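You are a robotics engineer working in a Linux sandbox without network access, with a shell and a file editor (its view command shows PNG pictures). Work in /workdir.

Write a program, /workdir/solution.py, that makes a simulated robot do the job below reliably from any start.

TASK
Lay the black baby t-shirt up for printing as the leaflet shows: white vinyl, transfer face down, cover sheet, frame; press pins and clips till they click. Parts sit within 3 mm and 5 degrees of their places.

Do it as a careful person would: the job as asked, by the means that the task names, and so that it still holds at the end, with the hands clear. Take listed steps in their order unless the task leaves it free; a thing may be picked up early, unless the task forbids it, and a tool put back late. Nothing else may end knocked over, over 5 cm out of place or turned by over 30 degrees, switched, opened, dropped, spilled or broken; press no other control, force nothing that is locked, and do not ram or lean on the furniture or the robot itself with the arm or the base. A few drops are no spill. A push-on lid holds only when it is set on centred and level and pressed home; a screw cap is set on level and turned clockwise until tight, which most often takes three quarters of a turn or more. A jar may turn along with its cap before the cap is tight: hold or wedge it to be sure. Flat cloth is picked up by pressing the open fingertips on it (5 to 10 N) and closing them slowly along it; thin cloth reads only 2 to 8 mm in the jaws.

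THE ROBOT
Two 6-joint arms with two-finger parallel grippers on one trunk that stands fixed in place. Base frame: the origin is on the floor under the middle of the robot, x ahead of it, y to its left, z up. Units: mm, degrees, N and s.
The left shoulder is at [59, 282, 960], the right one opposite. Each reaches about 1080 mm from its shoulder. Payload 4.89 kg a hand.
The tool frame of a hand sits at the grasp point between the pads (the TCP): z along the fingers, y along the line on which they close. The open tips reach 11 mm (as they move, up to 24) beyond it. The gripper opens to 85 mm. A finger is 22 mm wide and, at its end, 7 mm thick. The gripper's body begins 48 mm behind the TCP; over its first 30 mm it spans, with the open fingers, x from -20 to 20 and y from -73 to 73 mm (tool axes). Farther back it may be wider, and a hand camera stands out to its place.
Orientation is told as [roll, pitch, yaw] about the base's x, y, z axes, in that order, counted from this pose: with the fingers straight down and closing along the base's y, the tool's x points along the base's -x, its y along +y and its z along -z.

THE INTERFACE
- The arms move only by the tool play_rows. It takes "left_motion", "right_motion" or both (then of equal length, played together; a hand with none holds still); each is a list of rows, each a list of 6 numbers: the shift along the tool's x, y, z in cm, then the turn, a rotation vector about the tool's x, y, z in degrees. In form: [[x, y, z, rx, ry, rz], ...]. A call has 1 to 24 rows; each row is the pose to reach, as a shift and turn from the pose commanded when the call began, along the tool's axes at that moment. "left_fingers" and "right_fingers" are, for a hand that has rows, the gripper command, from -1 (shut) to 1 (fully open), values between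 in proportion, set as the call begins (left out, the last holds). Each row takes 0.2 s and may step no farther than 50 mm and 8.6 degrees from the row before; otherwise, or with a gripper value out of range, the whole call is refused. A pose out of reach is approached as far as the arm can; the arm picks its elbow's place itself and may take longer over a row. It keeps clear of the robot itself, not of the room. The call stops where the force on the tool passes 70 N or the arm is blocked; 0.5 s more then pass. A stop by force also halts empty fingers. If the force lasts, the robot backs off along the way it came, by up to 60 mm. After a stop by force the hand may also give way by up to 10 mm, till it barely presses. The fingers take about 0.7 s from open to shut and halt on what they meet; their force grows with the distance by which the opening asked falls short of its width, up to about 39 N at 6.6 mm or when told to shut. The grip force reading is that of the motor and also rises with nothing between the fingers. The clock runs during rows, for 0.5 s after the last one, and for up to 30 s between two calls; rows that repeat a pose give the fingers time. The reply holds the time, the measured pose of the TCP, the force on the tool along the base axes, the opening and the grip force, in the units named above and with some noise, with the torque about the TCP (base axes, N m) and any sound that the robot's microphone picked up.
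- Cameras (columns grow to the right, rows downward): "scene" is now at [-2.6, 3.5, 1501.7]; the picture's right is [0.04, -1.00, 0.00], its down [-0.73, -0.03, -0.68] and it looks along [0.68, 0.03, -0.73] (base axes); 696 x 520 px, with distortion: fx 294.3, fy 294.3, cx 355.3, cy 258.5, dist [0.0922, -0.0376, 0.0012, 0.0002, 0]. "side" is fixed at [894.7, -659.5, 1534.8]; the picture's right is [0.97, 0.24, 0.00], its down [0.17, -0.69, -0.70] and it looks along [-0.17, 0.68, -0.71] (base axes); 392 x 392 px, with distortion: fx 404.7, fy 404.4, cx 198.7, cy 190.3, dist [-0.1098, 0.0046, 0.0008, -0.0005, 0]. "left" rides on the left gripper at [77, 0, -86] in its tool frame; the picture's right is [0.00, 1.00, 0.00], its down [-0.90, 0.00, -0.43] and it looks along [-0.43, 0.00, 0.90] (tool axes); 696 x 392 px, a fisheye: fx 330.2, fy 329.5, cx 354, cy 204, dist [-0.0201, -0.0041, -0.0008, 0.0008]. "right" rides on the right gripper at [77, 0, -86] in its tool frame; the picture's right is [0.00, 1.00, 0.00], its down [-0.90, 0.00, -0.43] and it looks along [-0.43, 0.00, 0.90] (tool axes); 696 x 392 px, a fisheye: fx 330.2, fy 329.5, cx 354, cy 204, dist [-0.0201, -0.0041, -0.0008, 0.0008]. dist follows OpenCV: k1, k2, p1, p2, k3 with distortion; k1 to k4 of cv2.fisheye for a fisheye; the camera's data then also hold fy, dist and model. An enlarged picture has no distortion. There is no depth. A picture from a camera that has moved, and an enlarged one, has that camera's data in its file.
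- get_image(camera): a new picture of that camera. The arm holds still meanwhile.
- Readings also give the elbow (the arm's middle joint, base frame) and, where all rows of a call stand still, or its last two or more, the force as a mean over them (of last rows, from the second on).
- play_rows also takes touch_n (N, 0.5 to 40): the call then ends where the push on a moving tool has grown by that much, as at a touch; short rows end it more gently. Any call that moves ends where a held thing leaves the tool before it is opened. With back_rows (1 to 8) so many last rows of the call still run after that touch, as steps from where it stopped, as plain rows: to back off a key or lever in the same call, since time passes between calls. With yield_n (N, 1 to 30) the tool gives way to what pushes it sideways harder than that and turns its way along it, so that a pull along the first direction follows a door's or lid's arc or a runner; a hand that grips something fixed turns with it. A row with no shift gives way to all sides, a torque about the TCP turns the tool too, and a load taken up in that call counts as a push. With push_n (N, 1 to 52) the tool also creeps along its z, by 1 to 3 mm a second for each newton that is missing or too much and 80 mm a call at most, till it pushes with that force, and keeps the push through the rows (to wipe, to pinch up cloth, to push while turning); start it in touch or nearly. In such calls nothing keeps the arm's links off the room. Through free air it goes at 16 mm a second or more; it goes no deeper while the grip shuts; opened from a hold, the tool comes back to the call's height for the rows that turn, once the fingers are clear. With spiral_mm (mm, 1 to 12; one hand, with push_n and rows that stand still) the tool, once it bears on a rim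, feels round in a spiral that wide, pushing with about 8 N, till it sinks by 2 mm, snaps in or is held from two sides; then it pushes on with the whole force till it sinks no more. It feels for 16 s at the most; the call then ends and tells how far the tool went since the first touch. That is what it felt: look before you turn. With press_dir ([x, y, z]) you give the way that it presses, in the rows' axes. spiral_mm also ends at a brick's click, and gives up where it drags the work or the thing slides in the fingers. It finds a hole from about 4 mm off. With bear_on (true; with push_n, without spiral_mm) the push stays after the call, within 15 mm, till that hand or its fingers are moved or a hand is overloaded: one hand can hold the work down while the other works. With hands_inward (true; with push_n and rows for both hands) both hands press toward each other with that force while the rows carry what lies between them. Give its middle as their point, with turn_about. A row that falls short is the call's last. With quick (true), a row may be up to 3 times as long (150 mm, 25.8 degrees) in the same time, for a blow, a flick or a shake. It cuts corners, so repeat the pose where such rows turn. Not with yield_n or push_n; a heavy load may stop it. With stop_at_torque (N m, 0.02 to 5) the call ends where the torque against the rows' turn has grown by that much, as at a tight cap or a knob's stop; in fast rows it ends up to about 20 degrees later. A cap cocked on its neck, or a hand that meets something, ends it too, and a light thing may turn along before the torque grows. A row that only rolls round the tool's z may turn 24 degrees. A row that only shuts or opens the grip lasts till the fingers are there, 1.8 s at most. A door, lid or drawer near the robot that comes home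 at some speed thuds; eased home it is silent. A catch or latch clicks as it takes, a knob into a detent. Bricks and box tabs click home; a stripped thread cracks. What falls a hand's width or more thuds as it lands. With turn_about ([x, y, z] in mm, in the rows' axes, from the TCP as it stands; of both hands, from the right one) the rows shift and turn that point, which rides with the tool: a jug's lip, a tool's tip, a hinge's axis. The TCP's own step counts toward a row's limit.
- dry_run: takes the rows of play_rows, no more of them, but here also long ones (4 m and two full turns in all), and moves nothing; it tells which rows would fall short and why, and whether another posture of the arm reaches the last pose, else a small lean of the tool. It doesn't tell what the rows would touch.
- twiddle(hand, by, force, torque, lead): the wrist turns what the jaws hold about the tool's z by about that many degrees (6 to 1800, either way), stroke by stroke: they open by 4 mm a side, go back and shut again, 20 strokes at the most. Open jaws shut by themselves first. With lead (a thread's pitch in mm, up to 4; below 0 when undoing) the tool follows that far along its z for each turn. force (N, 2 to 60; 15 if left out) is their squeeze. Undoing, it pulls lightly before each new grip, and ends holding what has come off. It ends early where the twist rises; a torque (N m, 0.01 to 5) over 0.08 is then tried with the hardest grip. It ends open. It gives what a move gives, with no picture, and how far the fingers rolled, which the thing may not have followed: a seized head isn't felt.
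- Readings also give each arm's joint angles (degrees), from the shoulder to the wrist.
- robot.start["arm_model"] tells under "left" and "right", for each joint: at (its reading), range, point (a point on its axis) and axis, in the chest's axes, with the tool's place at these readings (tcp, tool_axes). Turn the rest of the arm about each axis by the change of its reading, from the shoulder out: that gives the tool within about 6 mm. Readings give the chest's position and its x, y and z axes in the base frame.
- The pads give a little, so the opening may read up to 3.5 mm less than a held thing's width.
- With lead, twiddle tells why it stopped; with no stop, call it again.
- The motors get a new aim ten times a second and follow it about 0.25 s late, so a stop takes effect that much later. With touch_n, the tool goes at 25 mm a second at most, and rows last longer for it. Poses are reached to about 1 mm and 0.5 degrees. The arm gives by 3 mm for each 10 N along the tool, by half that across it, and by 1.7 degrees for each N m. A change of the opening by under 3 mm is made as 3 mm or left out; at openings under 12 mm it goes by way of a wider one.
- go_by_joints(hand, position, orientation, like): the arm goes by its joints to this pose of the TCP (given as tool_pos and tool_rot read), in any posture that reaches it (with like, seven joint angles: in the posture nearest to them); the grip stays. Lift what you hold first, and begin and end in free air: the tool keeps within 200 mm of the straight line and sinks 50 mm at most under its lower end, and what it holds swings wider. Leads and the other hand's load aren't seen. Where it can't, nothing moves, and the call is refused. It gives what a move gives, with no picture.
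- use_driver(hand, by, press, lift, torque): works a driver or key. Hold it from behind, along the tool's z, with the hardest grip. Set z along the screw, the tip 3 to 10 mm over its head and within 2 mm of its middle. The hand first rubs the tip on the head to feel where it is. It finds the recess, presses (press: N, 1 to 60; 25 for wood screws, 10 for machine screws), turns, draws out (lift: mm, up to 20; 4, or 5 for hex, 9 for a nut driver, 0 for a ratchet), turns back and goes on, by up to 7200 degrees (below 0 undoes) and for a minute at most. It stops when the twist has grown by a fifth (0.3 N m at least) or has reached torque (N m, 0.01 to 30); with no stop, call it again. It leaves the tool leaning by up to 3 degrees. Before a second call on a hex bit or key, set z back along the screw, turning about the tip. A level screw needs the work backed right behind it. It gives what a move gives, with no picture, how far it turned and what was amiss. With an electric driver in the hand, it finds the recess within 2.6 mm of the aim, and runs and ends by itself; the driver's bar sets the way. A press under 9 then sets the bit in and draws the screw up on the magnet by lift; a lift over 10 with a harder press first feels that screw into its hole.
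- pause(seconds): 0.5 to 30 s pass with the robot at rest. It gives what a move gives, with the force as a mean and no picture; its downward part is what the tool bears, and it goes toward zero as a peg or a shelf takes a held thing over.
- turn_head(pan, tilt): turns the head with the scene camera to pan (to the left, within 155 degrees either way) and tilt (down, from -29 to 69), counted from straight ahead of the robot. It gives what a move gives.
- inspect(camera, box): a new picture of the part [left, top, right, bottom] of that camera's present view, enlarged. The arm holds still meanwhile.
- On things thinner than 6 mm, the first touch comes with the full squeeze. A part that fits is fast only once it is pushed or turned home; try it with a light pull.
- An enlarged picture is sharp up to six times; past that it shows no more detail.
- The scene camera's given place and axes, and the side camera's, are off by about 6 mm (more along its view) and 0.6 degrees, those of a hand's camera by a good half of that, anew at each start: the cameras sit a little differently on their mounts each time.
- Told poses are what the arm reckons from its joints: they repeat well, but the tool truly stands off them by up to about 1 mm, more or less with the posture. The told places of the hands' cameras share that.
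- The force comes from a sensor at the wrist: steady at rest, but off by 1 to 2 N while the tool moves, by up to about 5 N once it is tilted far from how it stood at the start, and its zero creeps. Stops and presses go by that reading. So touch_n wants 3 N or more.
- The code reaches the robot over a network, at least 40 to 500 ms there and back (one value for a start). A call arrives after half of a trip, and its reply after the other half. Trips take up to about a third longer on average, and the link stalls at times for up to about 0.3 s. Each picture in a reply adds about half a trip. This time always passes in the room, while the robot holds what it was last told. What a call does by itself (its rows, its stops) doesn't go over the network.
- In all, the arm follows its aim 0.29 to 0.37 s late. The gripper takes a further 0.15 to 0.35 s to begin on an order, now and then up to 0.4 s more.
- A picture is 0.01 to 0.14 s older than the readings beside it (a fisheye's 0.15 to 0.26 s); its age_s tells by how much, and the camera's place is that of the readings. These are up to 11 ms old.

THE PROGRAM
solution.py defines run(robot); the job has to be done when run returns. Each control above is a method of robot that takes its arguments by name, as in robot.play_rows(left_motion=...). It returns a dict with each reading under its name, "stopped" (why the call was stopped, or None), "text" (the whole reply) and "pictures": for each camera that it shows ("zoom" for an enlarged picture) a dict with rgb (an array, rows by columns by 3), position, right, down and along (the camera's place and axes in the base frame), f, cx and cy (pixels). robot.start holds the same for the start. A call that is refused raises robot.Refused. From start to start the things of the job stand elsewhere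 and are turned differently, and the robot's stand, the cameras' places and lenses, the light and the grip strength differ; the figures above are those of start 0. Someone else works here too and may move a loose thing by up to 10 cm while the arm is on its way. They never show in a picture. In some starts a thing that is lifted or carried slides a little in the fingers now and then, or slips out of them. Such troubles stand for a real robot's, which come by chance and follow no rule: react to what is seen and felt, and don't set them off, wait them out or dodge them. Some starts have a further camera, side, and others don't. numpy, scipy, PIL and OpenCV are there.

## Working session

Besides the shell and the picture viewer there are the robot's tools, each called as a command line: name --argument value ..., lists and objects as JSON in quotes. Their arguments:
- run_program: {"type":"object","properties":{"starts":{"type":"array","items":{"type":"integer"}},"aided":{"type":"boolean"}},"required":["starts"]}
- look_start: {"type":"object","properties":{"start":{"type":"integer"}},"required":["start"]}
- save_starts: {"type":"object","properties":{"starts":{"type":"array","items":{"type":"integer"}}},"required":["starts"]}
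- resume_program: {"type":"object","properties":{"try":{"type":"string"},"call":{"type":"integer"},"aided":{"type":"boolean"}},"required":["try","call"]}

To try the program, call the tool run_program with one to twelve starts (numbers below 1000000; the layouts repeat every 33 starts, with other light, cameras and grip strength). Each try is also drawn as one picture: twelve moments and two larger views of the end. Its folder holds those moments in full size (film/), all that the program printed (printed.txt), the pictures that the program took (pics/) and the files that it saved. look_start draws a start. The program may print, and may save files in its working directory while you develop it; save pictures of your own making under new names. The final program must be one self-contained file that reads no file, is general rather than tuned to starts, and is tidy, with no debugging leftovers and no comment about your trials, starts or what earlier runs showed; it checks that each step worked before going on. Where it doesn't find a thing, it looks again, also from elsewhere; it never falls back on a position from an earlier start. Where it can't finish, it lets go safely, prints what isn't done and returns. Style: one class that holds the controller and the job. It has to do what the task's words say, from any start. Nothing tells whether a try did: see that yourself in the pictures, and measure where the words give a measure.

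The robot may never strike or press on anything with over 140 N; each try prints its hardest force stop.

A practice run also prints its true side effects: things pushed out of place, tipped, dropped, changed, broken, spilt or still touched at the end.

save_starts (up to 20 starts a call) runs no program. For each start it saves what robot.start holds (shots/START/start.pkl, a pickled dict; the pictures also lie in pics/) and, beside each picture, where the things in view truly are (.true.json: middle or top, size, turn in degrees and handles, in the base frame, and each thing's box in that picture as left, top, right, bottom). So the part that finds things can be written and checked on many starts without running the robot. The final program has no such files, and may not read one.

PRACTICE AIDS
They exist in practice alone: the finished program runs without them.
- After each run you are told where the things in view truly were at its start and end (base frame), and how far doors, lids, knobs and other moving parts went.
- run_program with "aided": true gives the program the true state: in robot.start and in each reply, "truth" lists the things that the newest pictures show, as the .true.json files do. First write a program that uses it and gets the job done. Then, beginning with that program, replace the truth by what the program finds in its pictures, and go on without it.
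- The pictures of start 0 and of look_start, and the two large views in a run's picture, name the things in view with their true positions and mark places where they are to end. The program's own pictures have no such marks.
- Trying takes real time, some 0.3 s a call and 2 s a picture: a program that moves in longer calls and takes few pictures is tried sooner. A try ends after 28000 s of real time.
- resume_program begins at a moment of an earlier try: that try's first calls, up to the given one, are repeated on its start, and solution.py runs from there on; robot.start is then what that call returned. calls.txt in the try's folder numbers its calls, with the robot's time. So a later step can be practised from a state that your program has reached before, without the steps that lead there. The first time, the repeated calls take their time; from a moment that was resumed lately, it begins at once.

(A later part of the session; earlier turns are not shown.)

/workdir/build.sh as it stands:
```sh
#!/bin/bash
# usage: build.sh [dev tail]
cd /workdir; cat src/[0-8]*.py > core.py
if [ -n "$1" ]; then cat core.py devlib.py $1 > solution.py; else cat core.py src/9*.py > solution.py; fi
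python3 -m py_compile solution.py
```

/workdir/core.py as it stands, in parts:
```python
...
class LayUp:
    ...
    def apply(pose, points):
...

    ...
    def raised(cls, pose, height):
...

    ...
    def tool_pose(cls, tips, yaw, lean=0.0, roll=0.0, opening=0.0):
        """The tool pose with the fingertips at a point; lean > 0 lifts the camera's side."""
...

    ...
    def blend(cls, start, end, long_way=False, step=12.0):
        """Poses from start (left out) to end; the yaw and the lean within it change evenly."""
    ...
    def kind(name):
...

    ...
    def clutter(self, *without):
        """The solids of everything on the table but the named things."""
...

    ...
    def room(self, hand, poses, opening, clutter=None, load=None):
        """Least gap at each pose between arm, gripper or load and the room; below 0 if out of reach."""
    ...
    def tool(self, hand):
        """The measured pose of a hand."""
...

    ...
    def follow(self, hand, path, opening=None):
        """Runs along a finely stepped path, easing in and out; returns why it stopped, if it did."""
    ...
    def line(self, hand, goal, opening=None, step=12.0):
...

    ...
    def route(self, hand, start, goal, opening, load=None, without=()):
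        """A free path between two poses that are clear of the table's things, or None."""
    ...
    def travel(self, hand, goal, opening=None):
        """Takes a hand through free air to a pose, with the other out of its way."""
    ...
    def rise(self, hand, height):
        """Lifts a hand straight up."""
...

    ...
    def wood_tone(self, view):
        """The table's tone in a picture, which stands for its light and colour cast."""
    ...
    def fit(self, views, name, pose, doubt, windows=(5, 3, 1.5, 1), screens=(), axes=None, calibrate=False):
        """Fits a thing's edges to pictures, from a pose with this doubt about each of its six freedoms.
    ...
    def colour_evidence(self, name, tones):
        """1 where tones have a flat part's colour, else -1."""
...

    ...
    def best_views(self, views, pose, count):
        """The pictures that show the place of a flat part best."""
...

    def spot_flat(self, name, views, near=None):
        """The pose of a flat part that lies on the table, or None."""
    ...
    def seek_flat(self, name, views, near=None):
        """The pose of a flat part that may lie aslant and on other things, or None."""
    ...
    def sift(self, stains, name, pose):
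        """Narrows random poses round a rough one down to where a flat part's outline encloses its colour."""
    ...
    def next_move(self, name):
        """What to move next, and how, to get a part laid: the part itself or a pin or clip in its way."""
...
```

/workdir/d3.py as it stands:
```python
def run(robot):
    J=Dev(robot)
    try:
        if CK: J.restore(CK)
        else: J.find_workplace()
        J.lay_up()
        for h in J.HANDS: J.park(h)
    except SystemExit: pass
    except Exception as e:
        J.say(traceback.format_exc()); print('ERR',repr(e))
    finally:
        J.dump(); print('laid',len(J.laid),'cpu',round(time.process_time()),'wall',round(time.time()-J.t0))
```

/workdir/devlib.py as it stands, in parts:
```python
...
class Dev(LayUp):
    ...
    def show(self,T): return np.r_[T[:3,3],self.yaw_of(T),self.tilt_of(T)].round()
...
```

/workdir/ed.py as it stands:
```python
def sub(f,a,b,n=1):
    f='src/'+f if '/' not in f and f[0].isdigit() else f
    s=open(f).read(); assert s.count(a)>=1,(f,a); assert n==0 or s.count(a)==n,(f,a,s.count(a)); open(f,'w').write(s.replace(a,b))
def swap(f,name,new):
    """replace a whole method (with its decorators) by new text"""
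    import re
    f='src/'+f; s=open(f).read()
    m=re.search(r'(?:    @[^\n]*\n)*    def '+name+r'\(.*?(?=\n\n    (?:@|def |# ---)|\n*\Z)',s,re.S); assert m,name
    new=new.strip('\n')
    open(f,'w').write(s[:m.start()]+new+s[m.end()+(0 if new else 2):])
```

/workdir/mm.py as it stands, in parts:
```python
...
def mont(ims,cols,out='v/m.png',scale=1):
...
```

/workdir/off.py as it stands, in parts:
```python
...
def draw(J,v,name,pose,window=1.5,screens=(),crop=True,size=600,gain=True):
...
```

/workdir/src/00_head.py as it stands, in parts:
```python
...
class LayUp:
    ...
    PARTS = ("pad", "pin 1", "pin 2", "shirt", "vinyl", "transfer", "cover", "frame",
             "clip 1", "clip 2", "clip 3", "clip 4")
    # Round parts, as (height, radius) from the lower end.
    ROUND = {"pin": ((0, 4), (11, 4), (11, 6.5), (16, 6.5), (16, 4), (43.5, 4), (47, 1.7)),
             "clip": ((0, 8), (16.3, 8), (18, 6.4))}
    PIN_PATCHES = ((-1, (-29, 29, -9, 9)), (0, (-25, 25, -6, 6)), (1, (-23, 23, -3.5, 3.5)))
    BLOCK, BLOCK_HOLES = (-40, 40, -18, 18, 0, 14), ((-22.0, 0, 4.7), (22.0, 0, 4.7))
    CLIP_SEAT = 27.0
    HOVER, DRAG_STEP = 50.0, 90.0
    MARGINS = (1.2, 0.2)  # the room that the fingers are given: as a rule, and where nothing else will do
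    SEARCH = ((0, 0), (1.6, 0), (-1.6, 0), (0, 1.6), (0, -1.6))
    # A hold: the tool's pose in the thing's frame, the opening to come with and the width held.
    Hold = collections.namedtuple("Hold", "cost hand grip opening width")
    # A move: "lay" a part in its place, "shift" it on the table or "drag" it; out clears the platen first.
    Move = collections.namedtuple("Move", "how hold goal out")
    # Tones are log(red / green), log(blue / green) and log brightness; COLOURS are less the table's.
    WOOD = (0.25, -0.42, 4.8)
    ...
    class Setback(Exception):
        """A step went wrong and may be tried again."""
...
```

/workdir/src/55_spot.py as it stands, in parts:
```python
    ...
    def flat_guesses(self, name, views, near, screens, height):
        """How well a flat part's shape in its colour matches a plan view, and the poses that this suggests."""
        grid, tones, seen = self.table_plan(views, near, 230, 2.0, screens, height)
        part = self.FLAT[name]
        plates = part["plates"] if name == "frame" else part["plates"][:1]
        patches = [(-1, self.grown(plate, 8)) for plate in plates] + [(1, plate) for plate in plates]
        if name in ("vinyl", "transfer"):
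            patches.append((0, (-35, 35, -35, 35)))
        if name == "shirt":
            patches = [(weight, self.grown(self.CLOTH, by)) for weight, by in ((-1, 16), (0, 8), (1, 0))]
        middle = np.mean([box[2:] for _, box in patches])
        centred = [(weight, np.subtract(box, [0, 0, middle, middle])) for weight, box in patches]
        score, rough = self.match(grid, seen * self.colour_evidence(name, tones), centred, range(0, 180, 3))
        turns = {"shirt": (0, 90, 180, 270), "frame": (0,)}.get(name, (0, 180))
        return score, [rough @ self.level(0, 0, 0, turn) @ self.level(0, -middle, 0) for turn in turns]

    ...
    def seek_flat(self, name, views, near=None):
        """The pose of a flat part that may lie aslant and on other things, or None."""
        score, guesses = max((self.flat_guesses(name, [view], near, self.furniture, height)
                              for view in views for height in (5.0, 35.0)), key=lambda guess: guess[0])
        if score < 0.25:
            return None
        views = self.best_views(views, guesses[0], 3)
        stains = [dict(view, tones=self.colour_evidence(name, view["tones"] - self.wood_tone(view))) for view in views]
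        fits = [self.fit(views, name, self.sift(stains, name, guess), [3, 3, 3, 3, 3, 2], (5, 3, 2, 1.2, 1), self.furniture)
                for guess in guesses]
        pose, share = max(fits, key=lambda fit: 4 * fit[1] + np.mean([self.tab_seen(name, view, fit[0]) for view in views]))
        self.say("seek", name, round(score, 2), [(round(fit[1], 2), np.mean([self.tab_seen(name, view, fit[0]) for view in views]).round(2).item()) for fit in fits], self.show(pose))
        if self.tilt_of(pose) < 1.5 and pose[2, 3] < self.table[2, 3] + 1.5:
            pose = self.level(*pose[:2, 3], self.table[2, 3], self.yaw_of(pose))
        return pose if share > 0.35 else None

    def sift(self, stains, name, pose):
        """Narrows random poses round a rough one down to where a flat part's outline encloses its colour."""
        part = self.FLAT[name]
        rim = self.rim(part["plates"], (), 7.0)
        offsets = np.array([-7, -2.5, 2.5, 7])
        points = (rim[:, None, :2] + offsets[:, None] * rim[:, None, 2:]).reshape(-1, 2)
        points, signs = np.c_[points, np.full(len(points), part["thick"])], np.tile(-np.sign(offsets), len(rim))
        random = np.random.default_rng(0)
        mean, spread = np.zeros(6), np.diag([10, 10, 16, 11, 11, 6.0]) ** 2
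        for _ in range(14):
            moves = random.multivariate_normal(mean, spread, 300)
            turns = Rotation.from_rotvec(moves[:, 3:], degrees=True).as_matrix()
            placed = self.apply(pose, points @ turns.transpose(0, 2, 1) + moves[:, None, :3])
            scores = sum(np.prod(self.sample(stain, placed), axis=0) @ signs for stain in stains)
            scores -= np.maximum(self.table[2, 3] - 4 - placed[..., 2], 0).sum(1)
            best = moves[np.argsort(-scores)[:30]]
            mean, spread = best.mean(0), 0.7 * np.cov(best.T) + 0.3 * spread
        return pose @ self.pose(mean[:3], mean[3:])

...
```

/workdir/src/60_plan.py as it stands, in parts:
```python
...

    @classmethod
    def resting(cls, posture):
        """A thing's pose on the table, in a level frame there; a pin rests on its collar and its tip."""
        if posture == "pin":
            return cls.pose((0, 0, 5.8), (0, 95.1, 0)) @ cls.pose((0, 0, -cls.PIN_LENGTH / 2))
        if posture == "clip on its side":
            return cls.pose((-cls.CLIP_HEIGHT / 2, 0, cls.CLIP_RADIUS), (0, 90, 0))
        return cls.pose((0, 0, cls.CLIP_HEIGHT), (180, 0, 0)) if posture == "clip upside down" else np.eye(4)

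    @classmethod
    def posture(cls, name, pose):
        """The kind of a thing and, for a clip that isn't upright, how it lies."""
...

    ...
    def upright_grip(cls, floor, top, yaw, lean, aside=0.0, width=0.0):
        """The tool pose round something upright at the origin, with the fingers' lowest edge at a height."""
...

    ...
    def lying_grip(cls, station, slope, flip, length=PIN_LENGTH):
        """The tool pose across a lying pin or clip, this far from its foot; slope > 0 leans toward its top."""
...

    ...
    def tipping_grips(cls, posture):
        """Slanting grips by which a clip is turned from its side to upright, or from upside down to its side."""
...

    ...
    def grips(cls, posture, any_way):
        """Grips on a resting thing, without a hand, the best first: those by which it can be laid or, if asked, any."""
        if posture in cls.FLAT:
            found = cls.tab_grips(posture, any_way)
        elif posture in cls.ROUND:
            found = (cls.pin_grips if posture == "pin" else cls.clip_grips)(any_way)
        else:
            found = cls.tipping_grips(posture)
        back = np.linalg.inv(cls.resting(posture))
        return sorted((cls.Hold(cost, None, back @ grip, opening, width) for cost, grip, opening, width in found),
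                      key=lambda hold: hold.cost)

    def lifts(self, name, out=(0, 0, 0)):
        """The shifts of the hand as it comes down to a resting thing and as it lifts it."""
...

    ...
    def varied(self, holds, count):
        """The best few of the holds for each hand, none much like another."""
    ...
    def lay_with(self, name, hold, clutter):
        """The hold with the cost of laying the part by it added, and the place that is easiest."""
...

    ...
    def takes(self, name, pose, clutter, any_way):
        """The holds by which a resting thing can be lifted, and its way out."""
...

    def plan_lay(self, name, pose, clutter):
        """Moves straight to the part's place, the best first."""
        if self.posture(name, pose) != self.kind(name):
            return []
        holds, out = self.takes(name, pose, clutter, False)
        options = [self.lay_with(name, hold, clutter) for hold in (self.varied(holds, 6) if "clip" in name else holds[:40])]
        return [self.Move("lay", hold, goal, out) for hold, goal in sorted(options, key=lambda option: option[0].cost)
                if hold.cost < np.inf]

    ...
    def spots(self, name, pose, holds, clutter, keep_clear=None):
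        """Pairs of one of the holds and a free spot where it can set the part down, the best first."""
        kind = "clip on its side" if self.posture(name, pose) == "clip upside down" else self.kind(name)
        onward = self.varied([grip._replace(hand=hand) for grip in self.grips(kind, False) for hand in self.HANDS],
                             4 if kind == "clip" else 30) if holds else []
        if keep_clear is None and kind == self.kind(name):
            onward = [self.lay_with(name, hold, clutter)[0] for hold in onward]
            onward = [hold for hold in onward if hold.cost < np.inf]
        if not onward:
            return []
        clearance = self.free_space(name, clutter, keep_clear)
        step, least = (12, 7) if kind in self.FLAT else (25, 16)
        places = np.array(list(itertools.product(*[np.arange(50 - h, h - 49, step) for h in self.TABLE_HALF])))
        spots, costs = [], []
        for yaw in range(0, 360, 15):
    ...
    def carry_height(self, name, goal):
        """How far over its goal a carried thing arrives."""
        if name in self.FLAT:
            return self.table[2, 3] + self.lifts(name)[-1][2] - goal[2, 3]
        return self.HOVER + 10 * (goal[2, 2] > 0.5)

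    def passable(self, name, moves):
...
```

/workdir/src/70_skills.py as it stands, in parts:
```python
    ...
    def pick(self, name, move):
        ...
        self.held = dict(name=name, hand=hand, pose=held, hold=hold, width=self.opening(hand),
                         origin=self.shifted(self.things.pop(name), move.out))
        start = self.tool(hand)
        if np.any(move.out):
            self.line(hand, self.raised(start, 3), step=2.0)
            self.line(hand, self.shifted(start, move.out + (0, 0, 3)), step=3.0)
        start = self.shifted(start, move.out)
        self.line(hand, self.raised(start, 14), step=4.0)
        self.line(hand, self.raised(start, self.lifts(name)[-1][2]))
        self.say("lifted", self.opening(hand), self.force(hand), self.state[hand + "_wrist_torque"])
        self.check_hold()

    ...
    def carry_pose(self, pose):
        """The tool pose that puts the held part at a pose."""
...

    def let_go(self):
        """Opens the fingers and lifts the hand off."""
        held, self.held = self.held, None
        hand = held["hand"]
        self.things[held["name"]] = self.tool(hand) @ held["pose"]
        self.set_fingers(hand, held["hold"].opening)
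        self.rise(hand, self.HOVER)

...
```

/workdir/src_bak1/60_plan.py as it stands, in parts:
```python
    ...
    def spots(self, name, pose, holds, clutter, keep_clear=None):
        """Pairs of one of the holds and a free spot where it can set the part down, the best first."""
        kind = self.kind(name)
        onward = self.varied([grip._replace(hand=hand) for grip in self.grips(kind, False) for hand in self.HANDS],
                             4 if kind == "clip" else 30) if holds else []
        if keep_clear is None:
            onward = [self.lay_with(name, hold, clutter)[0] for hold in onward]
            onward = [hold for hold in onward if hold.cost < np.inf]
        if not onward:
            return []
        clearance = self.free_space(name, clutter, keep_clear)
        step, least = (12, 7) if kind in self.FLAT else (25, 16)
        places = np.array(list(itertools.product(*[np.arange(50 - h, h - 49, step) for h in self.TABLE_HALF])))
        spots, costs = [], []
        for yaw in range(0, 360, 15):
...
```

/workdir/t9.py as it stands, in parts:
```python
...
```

```bash
cd /workdir && cat > /tmp/e1.py <<'EOF'
from ed import *
sub('60_plan.py','''    @classmethod
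    def pin_grips(cls, any_way):''','''    @classmethod
    def side_grips(cls):
        """Grips across a lying clip or from end to end, by which it is only moved."""
        for station, slope, flip in itertools.product((5, 9, 13), range(-50, 51, 10), (0, 180)):
            yield abs(slope) / 5 + abs(station - 9) / 4, cls.lying_grip(station, slope, flip, cls.CLIP_HEIGHT), 26.0, 16.0
        for lean, flip in itertools.product(range(-30, 41, 10), (90, 270)):
            yield 2 + abs(lean) / 4, cls.upright_grip(0.8, 2 * cls.CLIP_RADIUS, flip, lean, 0, cls.CLIP_HEIGHT), 28.0, 18.0

    @classmethod
    def pin_grips(cls, any_way):''')
sub('60_plan.py','''        else:
            found = cls.tipping_grips(posture)
''','''        else:
            found = cls.side_grips() if any_way and posture == "clip on its side" else cls.tipping_grips(posture)
''')
sub('60_plan.py','''        if self.posture(name, pose) != self.kind(name):
            return []
        holds, out = self.takes(name, pose, clutter, False)
        options = [self.lay_with(name, hold, clutter) for hold in (self.varied(holds, 6) if "clip" in name else holds[:40])]
''','''        posture = self.posture(name, pose)
        if posture == "clip upside down":
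            return []
        holds, out = self.takes(name, pose, clutter, False)
        options = [self.lay_with(name, hold, clutter) for hold in (self.varied(holds, 6) if posture == "clip" else holds[:40])]
''')
sub('60_plan.py','''        kind = "clip on its side" if self.posture(name, pose) == "clip upside down" else self.kind(name)
''','''        kind = self.posture(name, pose).replace("upside down", "on its side")
''')
sub('60_plan.py','''        if keep_clear is None and kind == self.kind(name):
''','''        if keep_clear is None:
''')
sub('60_plan.py','''        return self.HOVER + 10 * (goal[2, 2] > 0.5)
''','''        if self.kind(name) == "clip":
            return max(self.table[2, 3] + self.HOVER - goal[2, 3], self.POST_TOP - self.CLIP_SEAT + 22)
        return self.HOVER + 10 * (goal[2, 2] > 0.5)
''')
sub('70_skills.py','''        self.line(hand, self.raised(start, self.lifts(name)[-1][2]))
''','''        self.line(hand, self.raised(start, self.LOW_LIFT if kind == "clip" else self.lifts(name)[-1][2]))
''')
sub('00_head.py','HOVER, DRAG_STEP = 50.0, 90.0','HOVER, LOW_LIFT, DRAG_STEP = 50.0, 28.0, 90.0')
sub('70_skills.py','''    def let_go(self):''','''    def skim(self, goal):
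        """Carries a clip toward a tool pose low over the table, lest it fall far, and rises where it has to."""
        hand, start = self.held["hand"], self.tool(self.held["hand"])
        opening, load = self.opening(hand), self.load(self.held["name"], self.held["pose"])
        bulk = (opening, self.clutter(), load)
        path = self.blend(start, self.raised(goal, start[2, 3] - goal[2, 3]))
        gaps = self.room(hand, [start, *path], *bulk)
        for count in range(np.cumprod(gaps[1:] > np.minimum(gaps[:-1], 12)).sum(), 0, -3):
            climb = self.blend(path[count - 1], self.raised(path[count - 1], goal[2, 3] - start[2, 3]))
            if self.room(hand, climb, *bulk).min() > 9 and self.route(hand, climb[-1], goal, opening, load) is not None:
                if self.follow(hand, np.concatenate([path[:count], climb[:1]])) or self.follow(hand, climb):
                    raise self.Setback(f"the {hand} hand was stopped on its way")
                return
        self.rise(hand, self.HOVER - self.LOW_LIFT)

    def bring(self, goal):
        """Carries the held thing to over its goal."""
        name, hand = self.held["name"], self.held["hand"]
        over = self.raised(self.carry_pose(goal), self.carry_height(name, goal))
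        self.make_way(hand, over)
        if self.kind(name) == "clip" and self.tool(hand)[2, 3] < self.held["low"] + 3:
            self.skim(over)
        self.travel(hand, over)

    def let_go(self):''')
EOF
grep -n "seek shirt" runs/032*/log.txt | cut -c1-220 | head -20; grep -n "SETBACK\|INJECT" runs/032*/log.txt | cut -c1-170
```

```text
runs/032_start51/log.txt:297:[235 t=625] seek shirt 0.96 [(0.64, 0.65), (0.19, 0.08), (0.12, 0.04), (0.15, 0.06)] [821. 137. 720. 120.   1.]
runs/032_start51/log.txt:300:[239 t=638] seek shirt 0.96 [(0.2, 0.15), (0.15, 0.09), (0.11, 0.02), (0.11, 0.05)] [816. 138. 732. 122.  12.]
runs/032_start51/log.txt:301:[241 t=646] seek shirt 0.98 [(0.2, 0.23), (0.14, 0.1), (0.11, 0.05), (0.13, 0.05)] [820. 134. 724. 122.   5.]
runs/032_start51/log.txt:302:[243 t=655] seek shirt 0.98 [(0.2, 0.23), (0.14, 0.1), (0.11, 0.05), (0.13, 0.05)] [820. 134. 724. 122.   5.]
runs/032_start51/log.txt:327:[265 t=727] seek shirt 0.96 [(0.19, 0.2), (0.14, 0.09), (0.1, 0.02), (0.1, 0.03)] [821. 130. 719. 118.   6.]
runs/032_start51/log.txt:328:[267 t=734] seek shirt 0.98 [(0.21, 0.22), (0.15, 0.09), (0.11, 0.06), (0.12, 0.05)] [819. 133. 724. 123.   5.]
runs/032_start51/log.txt:329:[269 t=744] seek shirt 0.98 [(0.21, 0.22), (0.15, 0.09), (0.11, 0.06), (0.12, 0.05)] [819. 133. 724. 123.   5.]
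runs/032_start51/log.txt:354:[291 t=816] seek shirt 0.96 [(0.22, 0.17), (0.15, 0.09), (0.12, 0.02), (0.11, 0.04)] [822. 129. 722. 118.   8.]
runs/032_start51/log.txt:355:[293 t=822] seek shirt 0.98 [(0.21, 0.24), (0.14, 0.1), (0.11, 0.06), (0.13, 0.05)] [820. 134. 724. 122.   5.]
runs/032_start51/log.txt:356:[295 t=832] seek shirt 0.98 [(0.21, 0.24), (0.14, 0.1), (0.11, 0.06), (0.13, 0.05)] [820. 134. 724. 122.   5.]
runs/032_start51/log.txt:379:[317 t=904] seek shirt 0.96 [(0.19, 0.17), (0.15, 0.08), (0.12, 0.02), (0.1, 0.05)] [816. 138. 731. 122.  11.]
runs/032_start51/log.txt:380:[319 t=911] seek shirt 0.97 [(0.21, 0.24), (0.14, 0.09), (0.12, 0.05), (0.13, 0.04)] [819. 133. 724. 122.   5.]
runs/032_start51/log.txt:381:[321 t=920] seek shirt 0.97 [(0.21, 0.24), (0.14, 0.09), (0.12, 0.05), (0.13, 0.04)] [819. 133. 724. 122.   5.]
runs/032_start51/log.txt:404:[343 t=992] seek shirt 0.96 [(0.21, 0.18), (0.15, 0.09), (0.09, 0.03), (0.1, 0.02)] [815. 138. 732. 122.  11.]
runs/032_start51/log.txt:405:[345 t=999] seek shirt 0.98 [(0.22, 0.22), (0.15, 0.09), (0.11, 0.06), (0.13, 0.05)] [819. 133. 724. 123.   5.]
runs/032_start51/log.txt:406:[347 t=1008] seek shirt 0.98 [(0.22, 0.22), (0.15, 0.09), (0.11, 0.06), (0.13, 0.05)] [819. 133. 724. 123.   5.]
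runs/032_start51/log.txt:429:[369 t=1080] seek shirt 0.96 [(0.31, 0.34), (0.14, 0.07), (0.09, 0.01), (0.11, 0.03)] [818. 136. 723. 122.   4.]
runs/032_start51/log.txt:430:[371 t=1087] seek shirt 0.98 [(0.22, 0.21), (0.15, 0.08), (0.11, 0.07), (0.13, 0.05)] [819. 134. 724. 123.   4.]
runs/032_start51/log.txt:431:[373 t=1097] seek shirt 0.98 [(0.22, 0.21), (0.15, 0.08), (0.11, 0.07), (0.13, 0.05)] [819. 134. 724. 123.   4.]
runs/032_start51/log.txt:455:[395 t=1170] seek shirt 0.96 [(0.67, 0.64), (0.16, 0.1), (0.11, 0.03), (0.1, 0.03)] [821. 137. 720. 120.   0.]
runs/032_start51/log.txt:53:[96 t=255] INJECT pin 2 0.58
runs/032_start51/log.txt:55:[97 t=257] SETBACK the pin 2 left the fingers
runs/032_start51/log.txt:293:[230 t=616] INJECT shirt 1.12
runs/032_start51/log.txt:295:[231 t=618] SETBACK the shirt left the fingers
runs/032_start51/log.txt:303:[243 t=655] SETBACK the shirt is not where it was
runs/032_start51/log.txt:330:[269 t=744] SETBACK the shirt is not where it was
runs/032_start51/log.txt:357:[295 t=832] SETBACK the shirt is not where it was
runs/032_start51/log.txt:382:[321 t=920] SETBACK the shirt is not where it was
runs/032_start51/log.txt:407:[347 t=1008] SETBACK the shirt is not where it was
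runs/032_start51/log.txt:432:[373 t=1097] SETBACK the shirt is not where it was
runs/032_start51/log.txt:500:[458 t=1319] INJECT transfer 0.31
runs/032_start51/log.txt:502:[459 t=1321] SETBACK the transfer left the fingers
runs/032_start51/log.txt:602:[659 t=1780] INJECT clip 4 0.87
runs/032_start51/log.txt:604:[660 t=1781] SETBACK the clip 4 left the fingers
runs/032_start51/log.txt:628:[669 t=1805] SETBACK the clip 4 is not where it was
runs/032_start51/log.txt:641:[692 t=1876] SETBACK no way was found to take the clip 4
runs/032_start51/log.txt:655:[715 t=1942] SETBACK no way was found to take the clip 4
runs/032_start51/log.txt:668:[738 t=2008] SETBACK no way was found to take the clip 4
runs/032_start51/log.txt:681:[761 t=2074] SETBACK no way was found to take the clip 4
runs/032_start51/log.txt:695:[784 t=2140] SETBACK no way was found to take the clip 4
runs/032_start51/log.txt:708:[807 t=2205] SETBACK no way was found to take the clip 4
runs/032_start51/log.txt:722:[830 t=2271] SETBACK no way was found to take the clip 4
runs/032_start52/log.txt:53:[105 t=254] SETBACK the fingers missed the pin 1
runs/032_start52/log.txt:290:[280 t=706] INJECT vinyl 0.48
runs/032_start52/log.txt:292:[281 t=708] SETBACK the vinyl left the fingers
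runs/032_start52/log.txt:306:[300 t=753] INJECT vinyl 1.02
runs/032_start52/log.txt:308:[301 t=754] SETBACK the vinyl left the fingers
runs/032_start52/log.txt:322:[321 t=805] INJECT vinyl 0.35
runs/032_start52/log.txt:324:[322 t=807] SETBACK the vinyl left the fingers
runs/032_start52/log.txt:338:[342 t=853] INJECT vinyl 1.07
runs/032_start52/log.txt:340:[343 t=855] SETBACK the vinyl left the fingers
runs/032_start67/log.txt:149:[297 t=759] SETBACK the transfer left the fingers
runs/032_start67/log.txt:199:[374 t=928] INJECT frame 0.45
runs/032_start67/log.txt:201:[375 t=931] SETBACK the frame left the fingers
runs/032_start67/log.txt:243:[460 t=1135] INJECT clip 3 0.54
runs/032_start67/log.txt:245:[461 t=1137] SETBACK the clip 3 left the fingers
runs/032_start67/log.txt:294:[478 t=1183] SETBACK the clip 1 left the fingers
runs/032_start67/log.txt:301:[487 t=1203] SETBACK the clip 1 is not where it was
runs/032_start67/log.txt:709:[619 t=1621] SETBACK the clip 3 was not found
runs/032_start67/log.txt:776:[670 t=1807] SETBACK the clip 3 was not found
runs/032_start67/log.txt:825:[721 t=2016] SETBACK the clip 3 was not found
runs/032_start67/log.txt:885:[771 t=2226] SETBACK the clip 3 was not found
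runs/032_start67/log.txt:950:[821 t=2434] SETBACK the clip 3 was not found
runs/032_start67/log.txt:1003:[872 t=2649] SETBACK the clip 3 was not found
runs/032_start67/log.txt:1060:[922 t=2864] SETBACK the clip 3 was not found
runs/032_start67/log.txt:1121:[972 t=3079] SETBACK the clip 3 was not found
runs/032_start67/log.txt:1170:[1023 t=3293] SETBACK the clip 3 was not found
runs/032_start70/log.txt:79:[169 t=427] INJECT pin 1 0.87
runs/032_start70/log.txt:81:[170 t=429] SETBACK the pin 1 left the fingers
runs/032_start70/log.txt:196:[204 t=540] SETBACK the pin 1 is not where it was
runs/032_start70/log.txt:336:[227 t=610] INJECT pin 1 0.45
runs/032_start70/log.txt:338:[228 t=612] SETBACK the pin 1 left the fingers
runs/032_start70/log.txt:574:[541 t=1355] SETBACK the clip 4 left the fingers
runs/032_start70/log.txt:576:[550 t=1376] SETBACK the clip 4 is not where it was
runs/032_start70/log.txt:595:[574 t=1449] SETBACK no way was found to take the clip 4
runs/032_start70/log.txt:621:[595 t=1514] SETBACK no way was found to take the clip 4
runs/032_start70/log.txt:647:[617 t=1577] SETBACK no way was found to take the clip 4
runs/032_start70/log.txt:673:[640 t=1644] SETBACK no way was found to take the clip 4
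runs/032_start70/log.txt:702:[662 t=1712] SETBACK no way was found to take the clip 4
runs/032_start70/log.txt:729:[684 t=1781] SETBACK no way was found to take the clip 4
runs/032_start70/log.txt:760:[705 t=1844] SETBACK no way was found to take the clip 4
```

```bash
cd /workdir && python3 - <<'EOF'
s=open('/tmp/e1.py').read()
s=s.replace('''        self.make_way(hand, over)
        if self.kind(name) == "clip" and self.tool(hand)[2, 3] < self.held["low"] + 3:
''','''        if self.kind(name) == "clip":
''')
s+='''
sub('70_skills.py',"""        self.travel(hand, self.raised(self.carry_pose(goal), self.carry_height(name, goal)))
        if check:""","""        self.bring(goal)
        if check:""")
sub('70_skills.py',"""        name, hand = self.held["name"], self.held["hand"]
        self.bring(goal)
        if check:""","""        name, hand = self.held["name"], self.held["hand"]
        self.bring(goal)
        if check:""")
sub('70_skills.py',"""        self.travel(hand, self.raised(self.carry_pose(place), self.carry_height(name, goal)))
""","""        self.bring(place)
""")
sub('70_skills.py',"""        self.travel(hand, self.carry_pose(self.raised(self.platen[hand] @ place, self.carry_height(name, goal))))
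""","""        self.bring(self.platen[hand] @ place)
""")
'''
open('/tmp/e1.py','w').write(s)
EOF
cp /tmp/e1.py e1.py && python3 e1.py && rm e1.py && ./build.sh d3.py && cat > t12.py <<'EOF'
from off import *
import sys,time
for r in ('032_start70','032_start51'):
    J,V=load(r,lambda v:False); J.say=print
    rest={h:J.tool_pose((420,400*J.SIDE[h],1040),0) for h in J.HANDS}; J.tool=lambda h:rest[h]
    name='clip 4'
    for it in range(4):
        pose=J.things[name]; print(J.posture(name,pose), J.apply(np.linalg.inv(J.table),pose[:3,3]),pose[:3,2])
        t=time.time(); n,m=J.next_move(name)
        print(n, m and (m.how,m.hold.hand,round(m.hold.cost,1),m.hold.width,(pose@m.hold.grip)[:3,2],(m.goal@m.hold.grip)[:3,2]),round(time.time()-t,1))
        if not m or m.how=='lay': break
        J.things[n]=m.goal
EOF
python3 t12.py; cat t8.py
```

```text
clip on its side [-125.36  282.02    6.77] [-0.97  0.25  0.  ]
clip 4 ('shift', 'left', np.float64(5.7), 18.0, array([-0.,  0., -1.]), array([ 0., -0., -1.])) 1.0
clip on its side [-127.33  259.69    8.  ] [ 0.26 -0.97  0.  ]
clip 4 ('lay', 'right', np.float64(7.0), 16.0, array([-0.2 ,  0.74, -0.64]), array([-0.45,  0.45, -0.77])) 0.4
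clip on its side [  51.07 -293.91    7.72] [ 0.86  0.5  -0.  ]
clip 4 ('shift', 'right', np.float64(2.8), 16.0, array([ 0.15,  0.09, -0.98]), array([-0.04,  0.17, -0.98])) 1.0
clip on its side [  27.33 -282.69    8.  ] [-0.26  0.97  0.  ]
clip 4 ('lay', 'right', np.float64(7.4), 16.0, array([ 0.2 , -0.74, -0.64]), array([-0.32,  0.56, -0.77])) 0.2
from off import *
import sys,time,itertools
NM={'silicone pad':'pad','black baby t-shirt':'shirt','white vinyl sheet':'vinyl','sunrise transfer card':'transfer','brown cover sheet':'cover','hold-down frame':'frame','pin block':'block','register pin':'pin','push clip':'clip'}
def centre(J,name,pose):
    k=J.kind(name)
    if k in J.ROUND: return J.middle(name,pose)
    return J.apply(pose,(0,{'pad':24.5,'shirt':28.5,'frame':0}.get(k,-10),max(t[5] for t in J.FLAT[k]['tabs'])/2))
def cases(runs):
    for r in runs:
        J,V=load(r,lambda v:'drop' in v); J.say=lambda *a:print('     ',*a); J.show=lambda p:show(p).round()
        for name,g in itertools.groupby([v for v in V if 'drop' in v],key=lambda v:v['drop'][0]):
            g=list(g); J.things=dict(g[0]['things']); yield r,J,name,g
if __name__=='__main__':
  for r,J,name,g in cases([f'030_start{s}' for s in (69,72,75,77)]):
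    t=time.time(); near=g[0]['drop'][1][:3,3]; J.things[name]=g[0]['drop'][1]
    p=J.seek_flat(name,g[:3],near); tr=[x for v in g for x in v['truth'] if NM.get(x['name'])==name][0]
    print(r,name,None if p is None else ((tr['centre']-centre(J,name,p)).round(1),tr['tilt'],round(J.tilt_of(p)),tr['yaw'],round(J.yaw_of(p))),round(time.time()-t,1))
```

```bash
cd /workdir && cat > t14.py <<'EOF'
from t8 import *
J,V=load('032_start51',lambda v:232<=v['n']<=243); J.say=print; J.show=lambda p:show(p).round()
V=[v for v in V if 232<=v['n']<=243]
print([v['n'] for v in V]); J.things=dict(V[0]['things']); J.laid=V[0]['laid']
print([x for x in V[0]['truth'] if 'shirt' in x['name']])
name='shirt'; near=J.things[name][:3,3]
ims=[]
for vs in (V[:2],V[2:4],V[2:6]):
    p=J.seek_flat(name,vs,near)
    q=J.spot_flat(name,vs,near); print('plain',show(q) if q is not None else None)
    views=J.best_views(vs,q,3)
    f=J.fit(views,name,q,[3,3,3,3,3,2],(5,3,2,1.2,1),J.furniture); print(show(f[0]),f[1])
    stains=[dict(view,tones=J.colour_evidence(name,view["tones"]-J.wood_tone(view))) for view in views]
    s=J.sift(stains,name,J.raised(q,5)); print('sift',show(s))
    ims.append(draw(J,views[0],name,f[0],size=450))
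    ims.append(cv2.resize(np.uint8(np.dstack([stains[0]['tones']]*3)*100+120),(450,450)))
mont(ims,3) if 0 else cv2.imwrite('v/m.png',np.vstack([np.hstack(ims[0::2]),np.hstack(ims[1::2])])[...,::-1])
EOF
python3 t14.py
```

```text
[233, 235, 237, 239, 241, 243]
[{'name': 'black baby t-shirt', 'centre': [796.0, 123.0, 735.0], 'size': [168.0, 171.0, 30.0], 'yaw': 120.0, 'tilt': 0, 'foot_top_z': [720.0, 750.0]}]
seek shirt 0.96 [(0.15, 0.12), (0.18, 0.08), (0.11, 0.06), (0.14, 0.06)] [ 808.  128.  732. -152.    6.]
plain [821.42 136.93 720.71 119.92   0.  ]
[821.41 136.93 719.94 119.64   0.55] 0.64
sift [821.81 132.07 718.33 118.25   0.93]
seek shirt 0.96 [(0.67, 0.64), (0.15, 0.09), (0.12, 0.03), (0.11, 0.05)] [821. 137. 720. 120.   0.]
plain [821.18 136.77 720.73 119.73   0.  ]
[821.47 136.97 720.19 119.7    0.52] 0.6652046783625731
sift [821.42 132.16 717.63 119.46   2.01]
seek shirt 0.98 [(0.2, 0.23), (0.14, 0.1), (0.12, 0.05), (0.13, 0.05)] [819. 134. 725. 122.   5.]
plain [821.2  136.76 720.71 119.71   0.  ]
[821.47 137.   720.15 119.67   0.67] 0.6572029442691903
sift [820.03 133.02 721.67 121.27   4.45]
```

View /workdir/v/m.png

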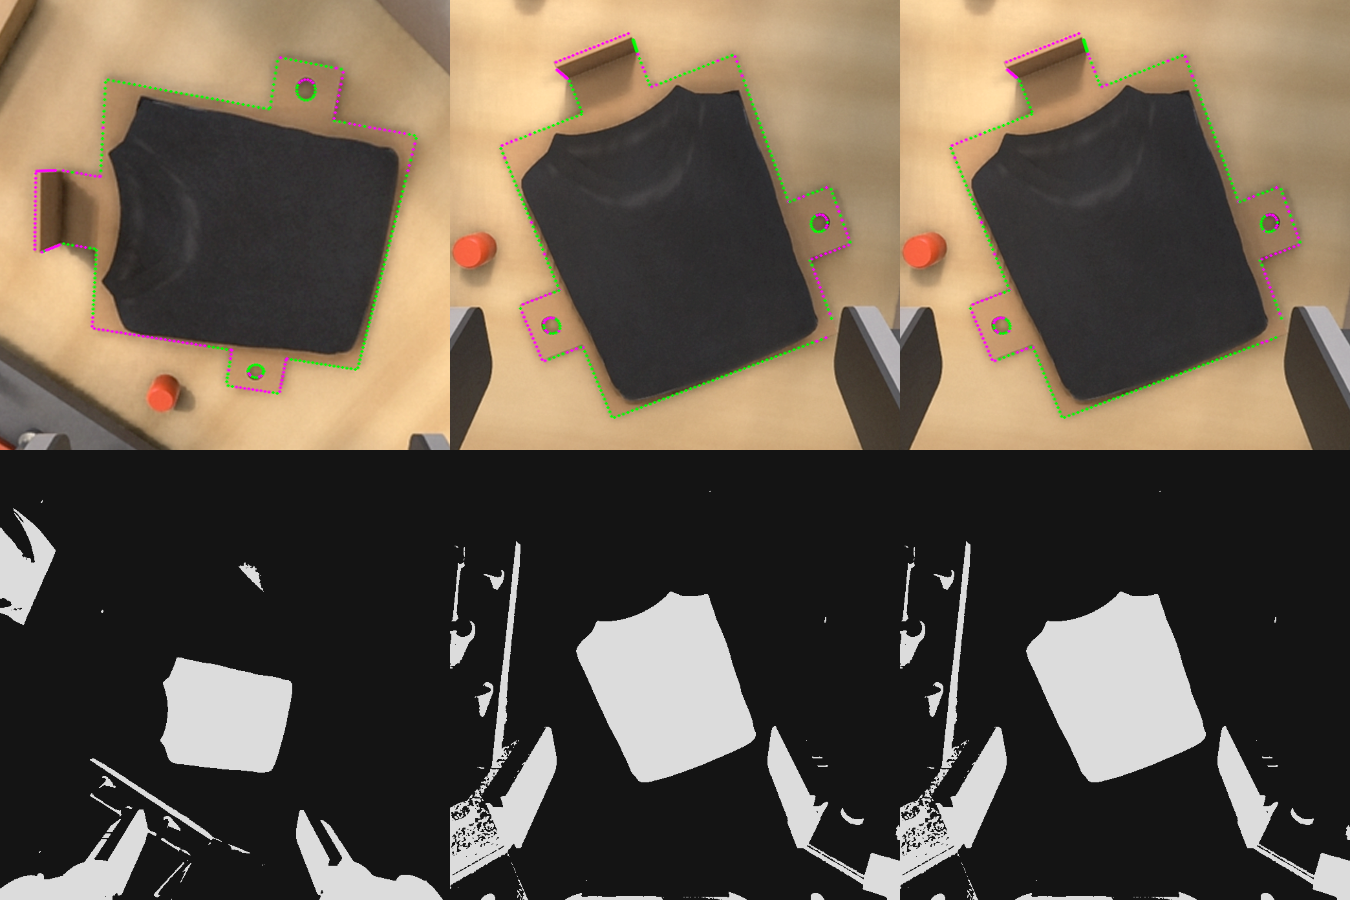

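```bash
cd /workdir && cat > e1.py <<'EOF'
from ed import *
sub('55_spot.py','''        part = self.FLAT[name]
        rim = self.rim(part["plates"], (), 7.0)
''','''        plates, top = ((self.CLOTH[:4],), 7.0) if name == "shirt" else (self.FLAT[name]["plates"], self.FLAT[name]["thick"])
        rim = self.rim(plates, (), 7.0)
''')
sub('55_spot.py','np.full(len(points), part["thick"])]','np.full(len(points), top)]')
sub('55_spot.py','''        fits = [self.fit(views, name, self.sift(stains, name, guess), [3, 3, 3, 3, 3, 2], (5, 3, 2, 1.2, 1), self.furniture)
                for guess in guesses]
''','''        starts = [self.sift(stains, name, guess) for guess in guesses] + [self.spot_flat(name, views, near)]
        fits = [self.fit(views, name, start, [3, 3, 3, 3, 3, 2], (5, 3, 2, 1.2, 1), self.furniture)
                for start in starts if start is not None]
''')
EOF
python3 e1.py && ./build.sh d3.py && python3 t14.py && python3 t8.py
```

```text
[233, 235, 237, 239, 241, 243]
[{'name': 'black baby t-shirt', 'centre': [796.0, 123.0, 735.0], 'size': [168.0, 171.0, 30.0], 'yaw': 120.0, 'tilt': 0, 'foot_top_z': [720.0, 750.0]}]
seek shirt 0.96 [(0.64, 0.64), (0.14, 0.11), (0.2, 0.08), (0.16, 0.06), (0.64, 0.64)] [821. 137. 720. 120.   1.]
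plain [821.42 136.93 720.71 119.92   0.  ]
[821.41 136.93 719.94 119.64   0.55] 0.64
sift [821.27 136.89 721.15 120.62   0.85]
seek shirt 0.96 [(0.66, 0.64), (0.15, 0.07), (0.2, 0.06), (0.1, 0.07), (0.67, 0.64)] [821. 137. 720. 120.   1.]
plain [821.18 136.77 720.73 119.73   0.  ]
[821.47 136.97 720.19 119.7    0.52] 0.6652046783625731
sift [821.84 137.41 722.75 119.67   1.31]
seek shirt 0.98 [(0.66, 0.62), (0.1, 0.17), (0.2, 0.09), (0.1, 0.07), (0.66, 0.62)] [821. 137. 720. 120.   1.]
plain [821.2  136.76 720.71 119.71   0.  ]
[821.47 137.   720.15 119.67   0.67] 0.6572029442691903
sift [821.82 137.21 722.3  119.64   1.12]
      seek frame 0.67 [(0.8, 1.0)] [943. 142. 732.  83.  11.]
030_start69 frame (array([0.1, 0.5, 0.9]), 11, 11, -96.0, 83) 3.5
      seek cover 0.78 [(0.75, 0.0), (0.9, 1.0), (0.34, 0.7)] [757. -61. 751. -90.  22.]
030_start69 cover (array([ 0.5, -0.1,  0. ]), 22, 22, -90.0, -90) 3.1
      seek pad 0.93 [(0.73, 0.0), (0.86, 1.0), (0.86, 1.0)] [806. 376. 725. -95.   5.]
030_start69 pad (array([ 0.3,  0.4, -0.1]), 5, 5, -95.0, -95) 3.3
      seek transfer 0.86 [(0.67, 0.27), (0.78, 1.0)] [846. 108. 763. -55.  12.]
030_start69 transfer (array([ 0.7,  0.7, -1.2]), 11, 12, -54.0, -55) 3.4
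      seek frame 0.76 [(0.62, 0.83)] [ 771. -122.  762.   50.   20.]
030_start72 frame (array([ 1.1, -1.5,  0.6]), 20, 20, -130.0, 50) 3.7
      seek transfer 0.85 [(0.63, 0.0), (0.78, 1.0), (0.77, 1.0)] [ 888. -257.  721.  -89.    0.]
030_start72 transfer (array([ 0.7, -0.7,  0.2]), 1, 0, -89.0, -89) 3.0
      seek vinyl 0.72 [(0.59, 0.93), (0.74, 1.0)] [ 855. -254.  734. -112.   15.]
030_start72 vinyl (array([ 0.7, -1.1, -0.3]), 15, 15, -112.0, -112) 2.4
      seek cover 0.92 [(0.71, 0.0), (0.82, 1.0), (0.81, 1.0)] [ 603. -167.  730.  -95.   10.]
030_start72 cover (array([ 0.5, -0.2,  0.2]), 11, 10, -95.0, -95) 3.0
      seek cover 0.87 [(0.6, 0.0), (0.71, 1.0)] [707. -52. 744. -79.  18.]
030_start75 cover (array([-0.8, -0.6, -1.6]), 17, 18, -79.0, -79) 2.8
      seek frame 0.73 [(0.75, 1.0)] [796. -51. 763.  57.  11.]
030_start75 frame (array([-0.3,  0.1, -0.6]), 11, 11, -123.0, 57) 2.4
      seek transfer 0.84 [(0.66, 0.0), (0.79, 1.0)] [851. -75. 761. -64.  12.]
030_start75 transfer (array([ 0.1,  0.7, -2. ]), 12, 12, -63.0, -64) 2.6
      seek vinyl 0.59 [(0.59, 1.0), (0.71, 0.77)] [ 731. -110.  774.  -38.   18.]
030_start75 vinyl (array([-0.2,  0. , -0.7]), 18, 18, -39.0, -38) 2.2
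      seek transfer 0.85 [(0.77, 0.0), (0.91, 1.0), (0.9, 1.0)] [ 842. -259.  722. -101.    0.]
030_start77 transfer (array([ 0.5, -0. , -0.4]), 1, 0, -101.0, -101) 3.2
      seek pad 0.93 [(0.67, 0.0), (0.76, 1.0), (0.76, 1.0)] [674. 210. 722. -78.   0.]
030_start77 pad (array([ 0.3,  1.3, -0.7]), 0, 0, -78.0, -78) 3.4
      seek vinyl 0.85 [(0.76, 0.85), (0.91, 1.0)] [ 811. -288.  737.  -92.   14.]
030_start77 vinyl (array([ 0.1,  0.6, -0.5]), 15, 14, -91.0, -92) 3.3
      seek frame 0.7 [(0.8, 1.0), (0.26, 1.0)] [822. -89. 742. 102.  14.]
030_start77 frame (array([-0.1,  0.6,  0.2]), 14, 14, -79.0, 102) 3.7
```

```bash
cd /workdir && sed -n 76,345p runs/032_start70/log.txt | grep -v "   pin " | cut -c1-190 | head -90; python3 t9.py pin
```

```text
[165 t=416] down True [-0.42 -0.42 -1.79] [-0.5  0.1  0.7]
[166 t=418] width 8.1 39.1 [-0.5  0.2  0.7]
[168 t=422] lifted 8.1 [-1.1  0.2 -0.5] [-0.01, -0.08, 0.11]
[169 t=427] INJECT pin 1 0.87
[170 t=429] dropped at [726.  22. 789.  46.   3.]
[170 t=429] SETBACK the pin 1 left the fingers
[170 t=429] == c6 2
[174 t=439]    cand 22.0 0.4 [737.22  36.28 747.79] 5.327996
[174 t=439]    cand 22.0 0.4 [737.45  36.34 747.79] 5.246152
[174 t=439]    cand 22.0 0.4 [737.22  36.28 747.79] 5.327996
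[174 t=439]    cand 22.0 0.4 [737.22  36.28 747.79] 5.327996
[174 t=439]       true-model pin 1 [ 0.8 -0.3  1.2] tilt 95 95 yaw -49.0 36
[174 t=439] == c7 2
[179 t=455]    cand 22.0 0.42 [737.73  36.54 747.79] 5.0787745
[179 t=455]    cand 22.0 0.42 [737.73  36.54 747.79] 5.0787745
[179 t=455]    cand 26.8 0.0 [825.98 -23.35 752.59] 0.8327633
[179 t=455]       true-model pin 1 [ 0.3 -0.5  1.2] tilt 95 95 yaw -49.0 37
[179 t=455] MOVE pin 1 shift right lean 0.0 w 47.0 out [0. 0. 0.] from [719.  22. 750.  37.  95.] goal [735. 114. 728. 150.  95.]
[181 t=464] remeasure pin 1 0.62 [ 0.05  0.41 -0.53  0.96 -0.    0.09]
[184 t=474] down True [-0.08  0.27 -2.86] [ 0.2 -0.3  0.9]
[186 t=477] width 46.8 18.5 [ 1.2 -0.3  0.4]
[188 t=481] lifted 46.8 [ 0.6  0.1 -0.2] [-0.02, 0.1, -0.01]
[192 t=495] set down [ 0.18  0.34 -0.95]
[194 t=499] == c8 2
[200 t=518]    cand 0.0 -0.01 [716.54 129.59 725.79] 2.2196012
[200 t=518]    cand 0.0 0.02 [715.73 129.29 725.79] 1.853802
[200 t=518]    cand 22.0 -0.0 [737.41  57.84 747.79] 0.9968596
[200 t=518]    cand 22.0 -0.0 [729.76  57.64 747.79] 1.12288
[200 t=518]    cand 22.0 -0.0 [737.41  57.84 747.79] 0.9968596
[200 t=518]    cand 26.8 0.05 [739.39  21.34 752.59] 1.5782373
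[200 t=518]    cand 26.8 0.0 [751.69  21.1  752.59] 0.9677317
[200 t=518]       true-model pin 1 [-22.4 108.7 -26.6] tilt 95 95 yaw 64.0 -6
[200 t=518] MOVE pin 1 shift right lean -0.0 w 47.0 out [0. 0. 0.] from [716.  24. 755.  -6.  95.] goal [735. 114. 728. 150.  95.]
[204 t=540] remeasure pin 1 0.08 [-0.13 -0.77  1.5   5.45 -0.    0.49]
[204 t=540] SETBACK the pin 1 is not where it was
[204 t=540] == c9 2
[209 t=552]    cand 0.0 0.0 [715.57 128.18 725.79] 3.936456
[209 t=552]    cand 26.8 0.0 [826.39 -43.43 752.59] 0.9146647
[211 t=560]    cand 0.0 0.22 [715.57 128.18 725.79] 3.936456
[211 t=560]    cand 26.8 -0.0 [826.39 -43.43 752.59] 0.9146647
[211 t=560]    cand 26.8 -0.0 [817.57 -48.76 752.59] 0.8137054
[211 t=560]       true-model pin 1 [1.4 1.8 0.2] tilt 95 95 yaw 64.0 154
[211 t=560] == c10 2
[216 t=577]    cand 0.0 -0.02 [715.84 128.83 725.79] 2.4711661
[216 t=577]    cand 0.0 0.07 [716.64 129.76 725.79] 4.8007736
[216 t=577]       true-model pin 1 [0.4 0.2 0.2] tilt 95 95 yaw 64.0 154
[216 t=577] MOVE pin 1 lay right lean -35.0 w 8.0 out [0. 0. 0.] from [738. 119. 728. 154.  95.] goal [731.  22. 731. 105.   0.]
[219 t=590] remeasure pin 1 0.54 [-0.25 -0.5   2.79 -0.    0.    0.  ]
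[223 t=601] down False [ 0.47  0.   -1.73] [1.2 0.4 3.2]
[224 t=603] width 8.1 39.0 [2.2 0.4 3.5]
[226 t=607] lifted 8.1 [ 1.5  0.7 -0.8] [-0.06, 0.11, -0.09]
[227 t=610] INJECT pin 1 0.45
[228 t=612] dropped at [726.  54. 770. 126.  42.]
[228 t=612] SETBACK the pin 1 left the fingers
[228 t=612] == c11 2
[232 t=619]    cand 0.0 0.39 [690.28 101.02 725.79] 3.056846
[232 t=619]    cand 0.0 0.16 [690.27 101.3  725.79] 3.4421098
029_start66 pin 2 h 6.0 away 113.0 tilt 95 None 4.4
029_start66 pin 1 h 29.0 away 10.0 tilt 95 (array([ 0.4, -0.2,  1.2]), 95) 3.3
029_start68 pin 2 h 28.0 away 13.0 tilt 95 (array([-0.3,  1.8,  0.6]), 95) 5.9
029_start68 pin 1 h 6.0 away 27.0 tilt 95 (array([-0.1, -0.1, -0.2]), 95) 7.6
029_start71 pin 1 h 28.0 away 11.0 tilt 95 (array([0.3, 0. , 0.3]), 95) 9.4
029_start74 pin 1 h 12.0 away 2.0 tilt 95 (array([-0.3,  0.2,  1.5]), 95) 3.9
029_start74 pin 2 h 29.0 away 39.0 tilt 95 (array([-0.3,  0.7,  0.8]), 95) 3.6
```

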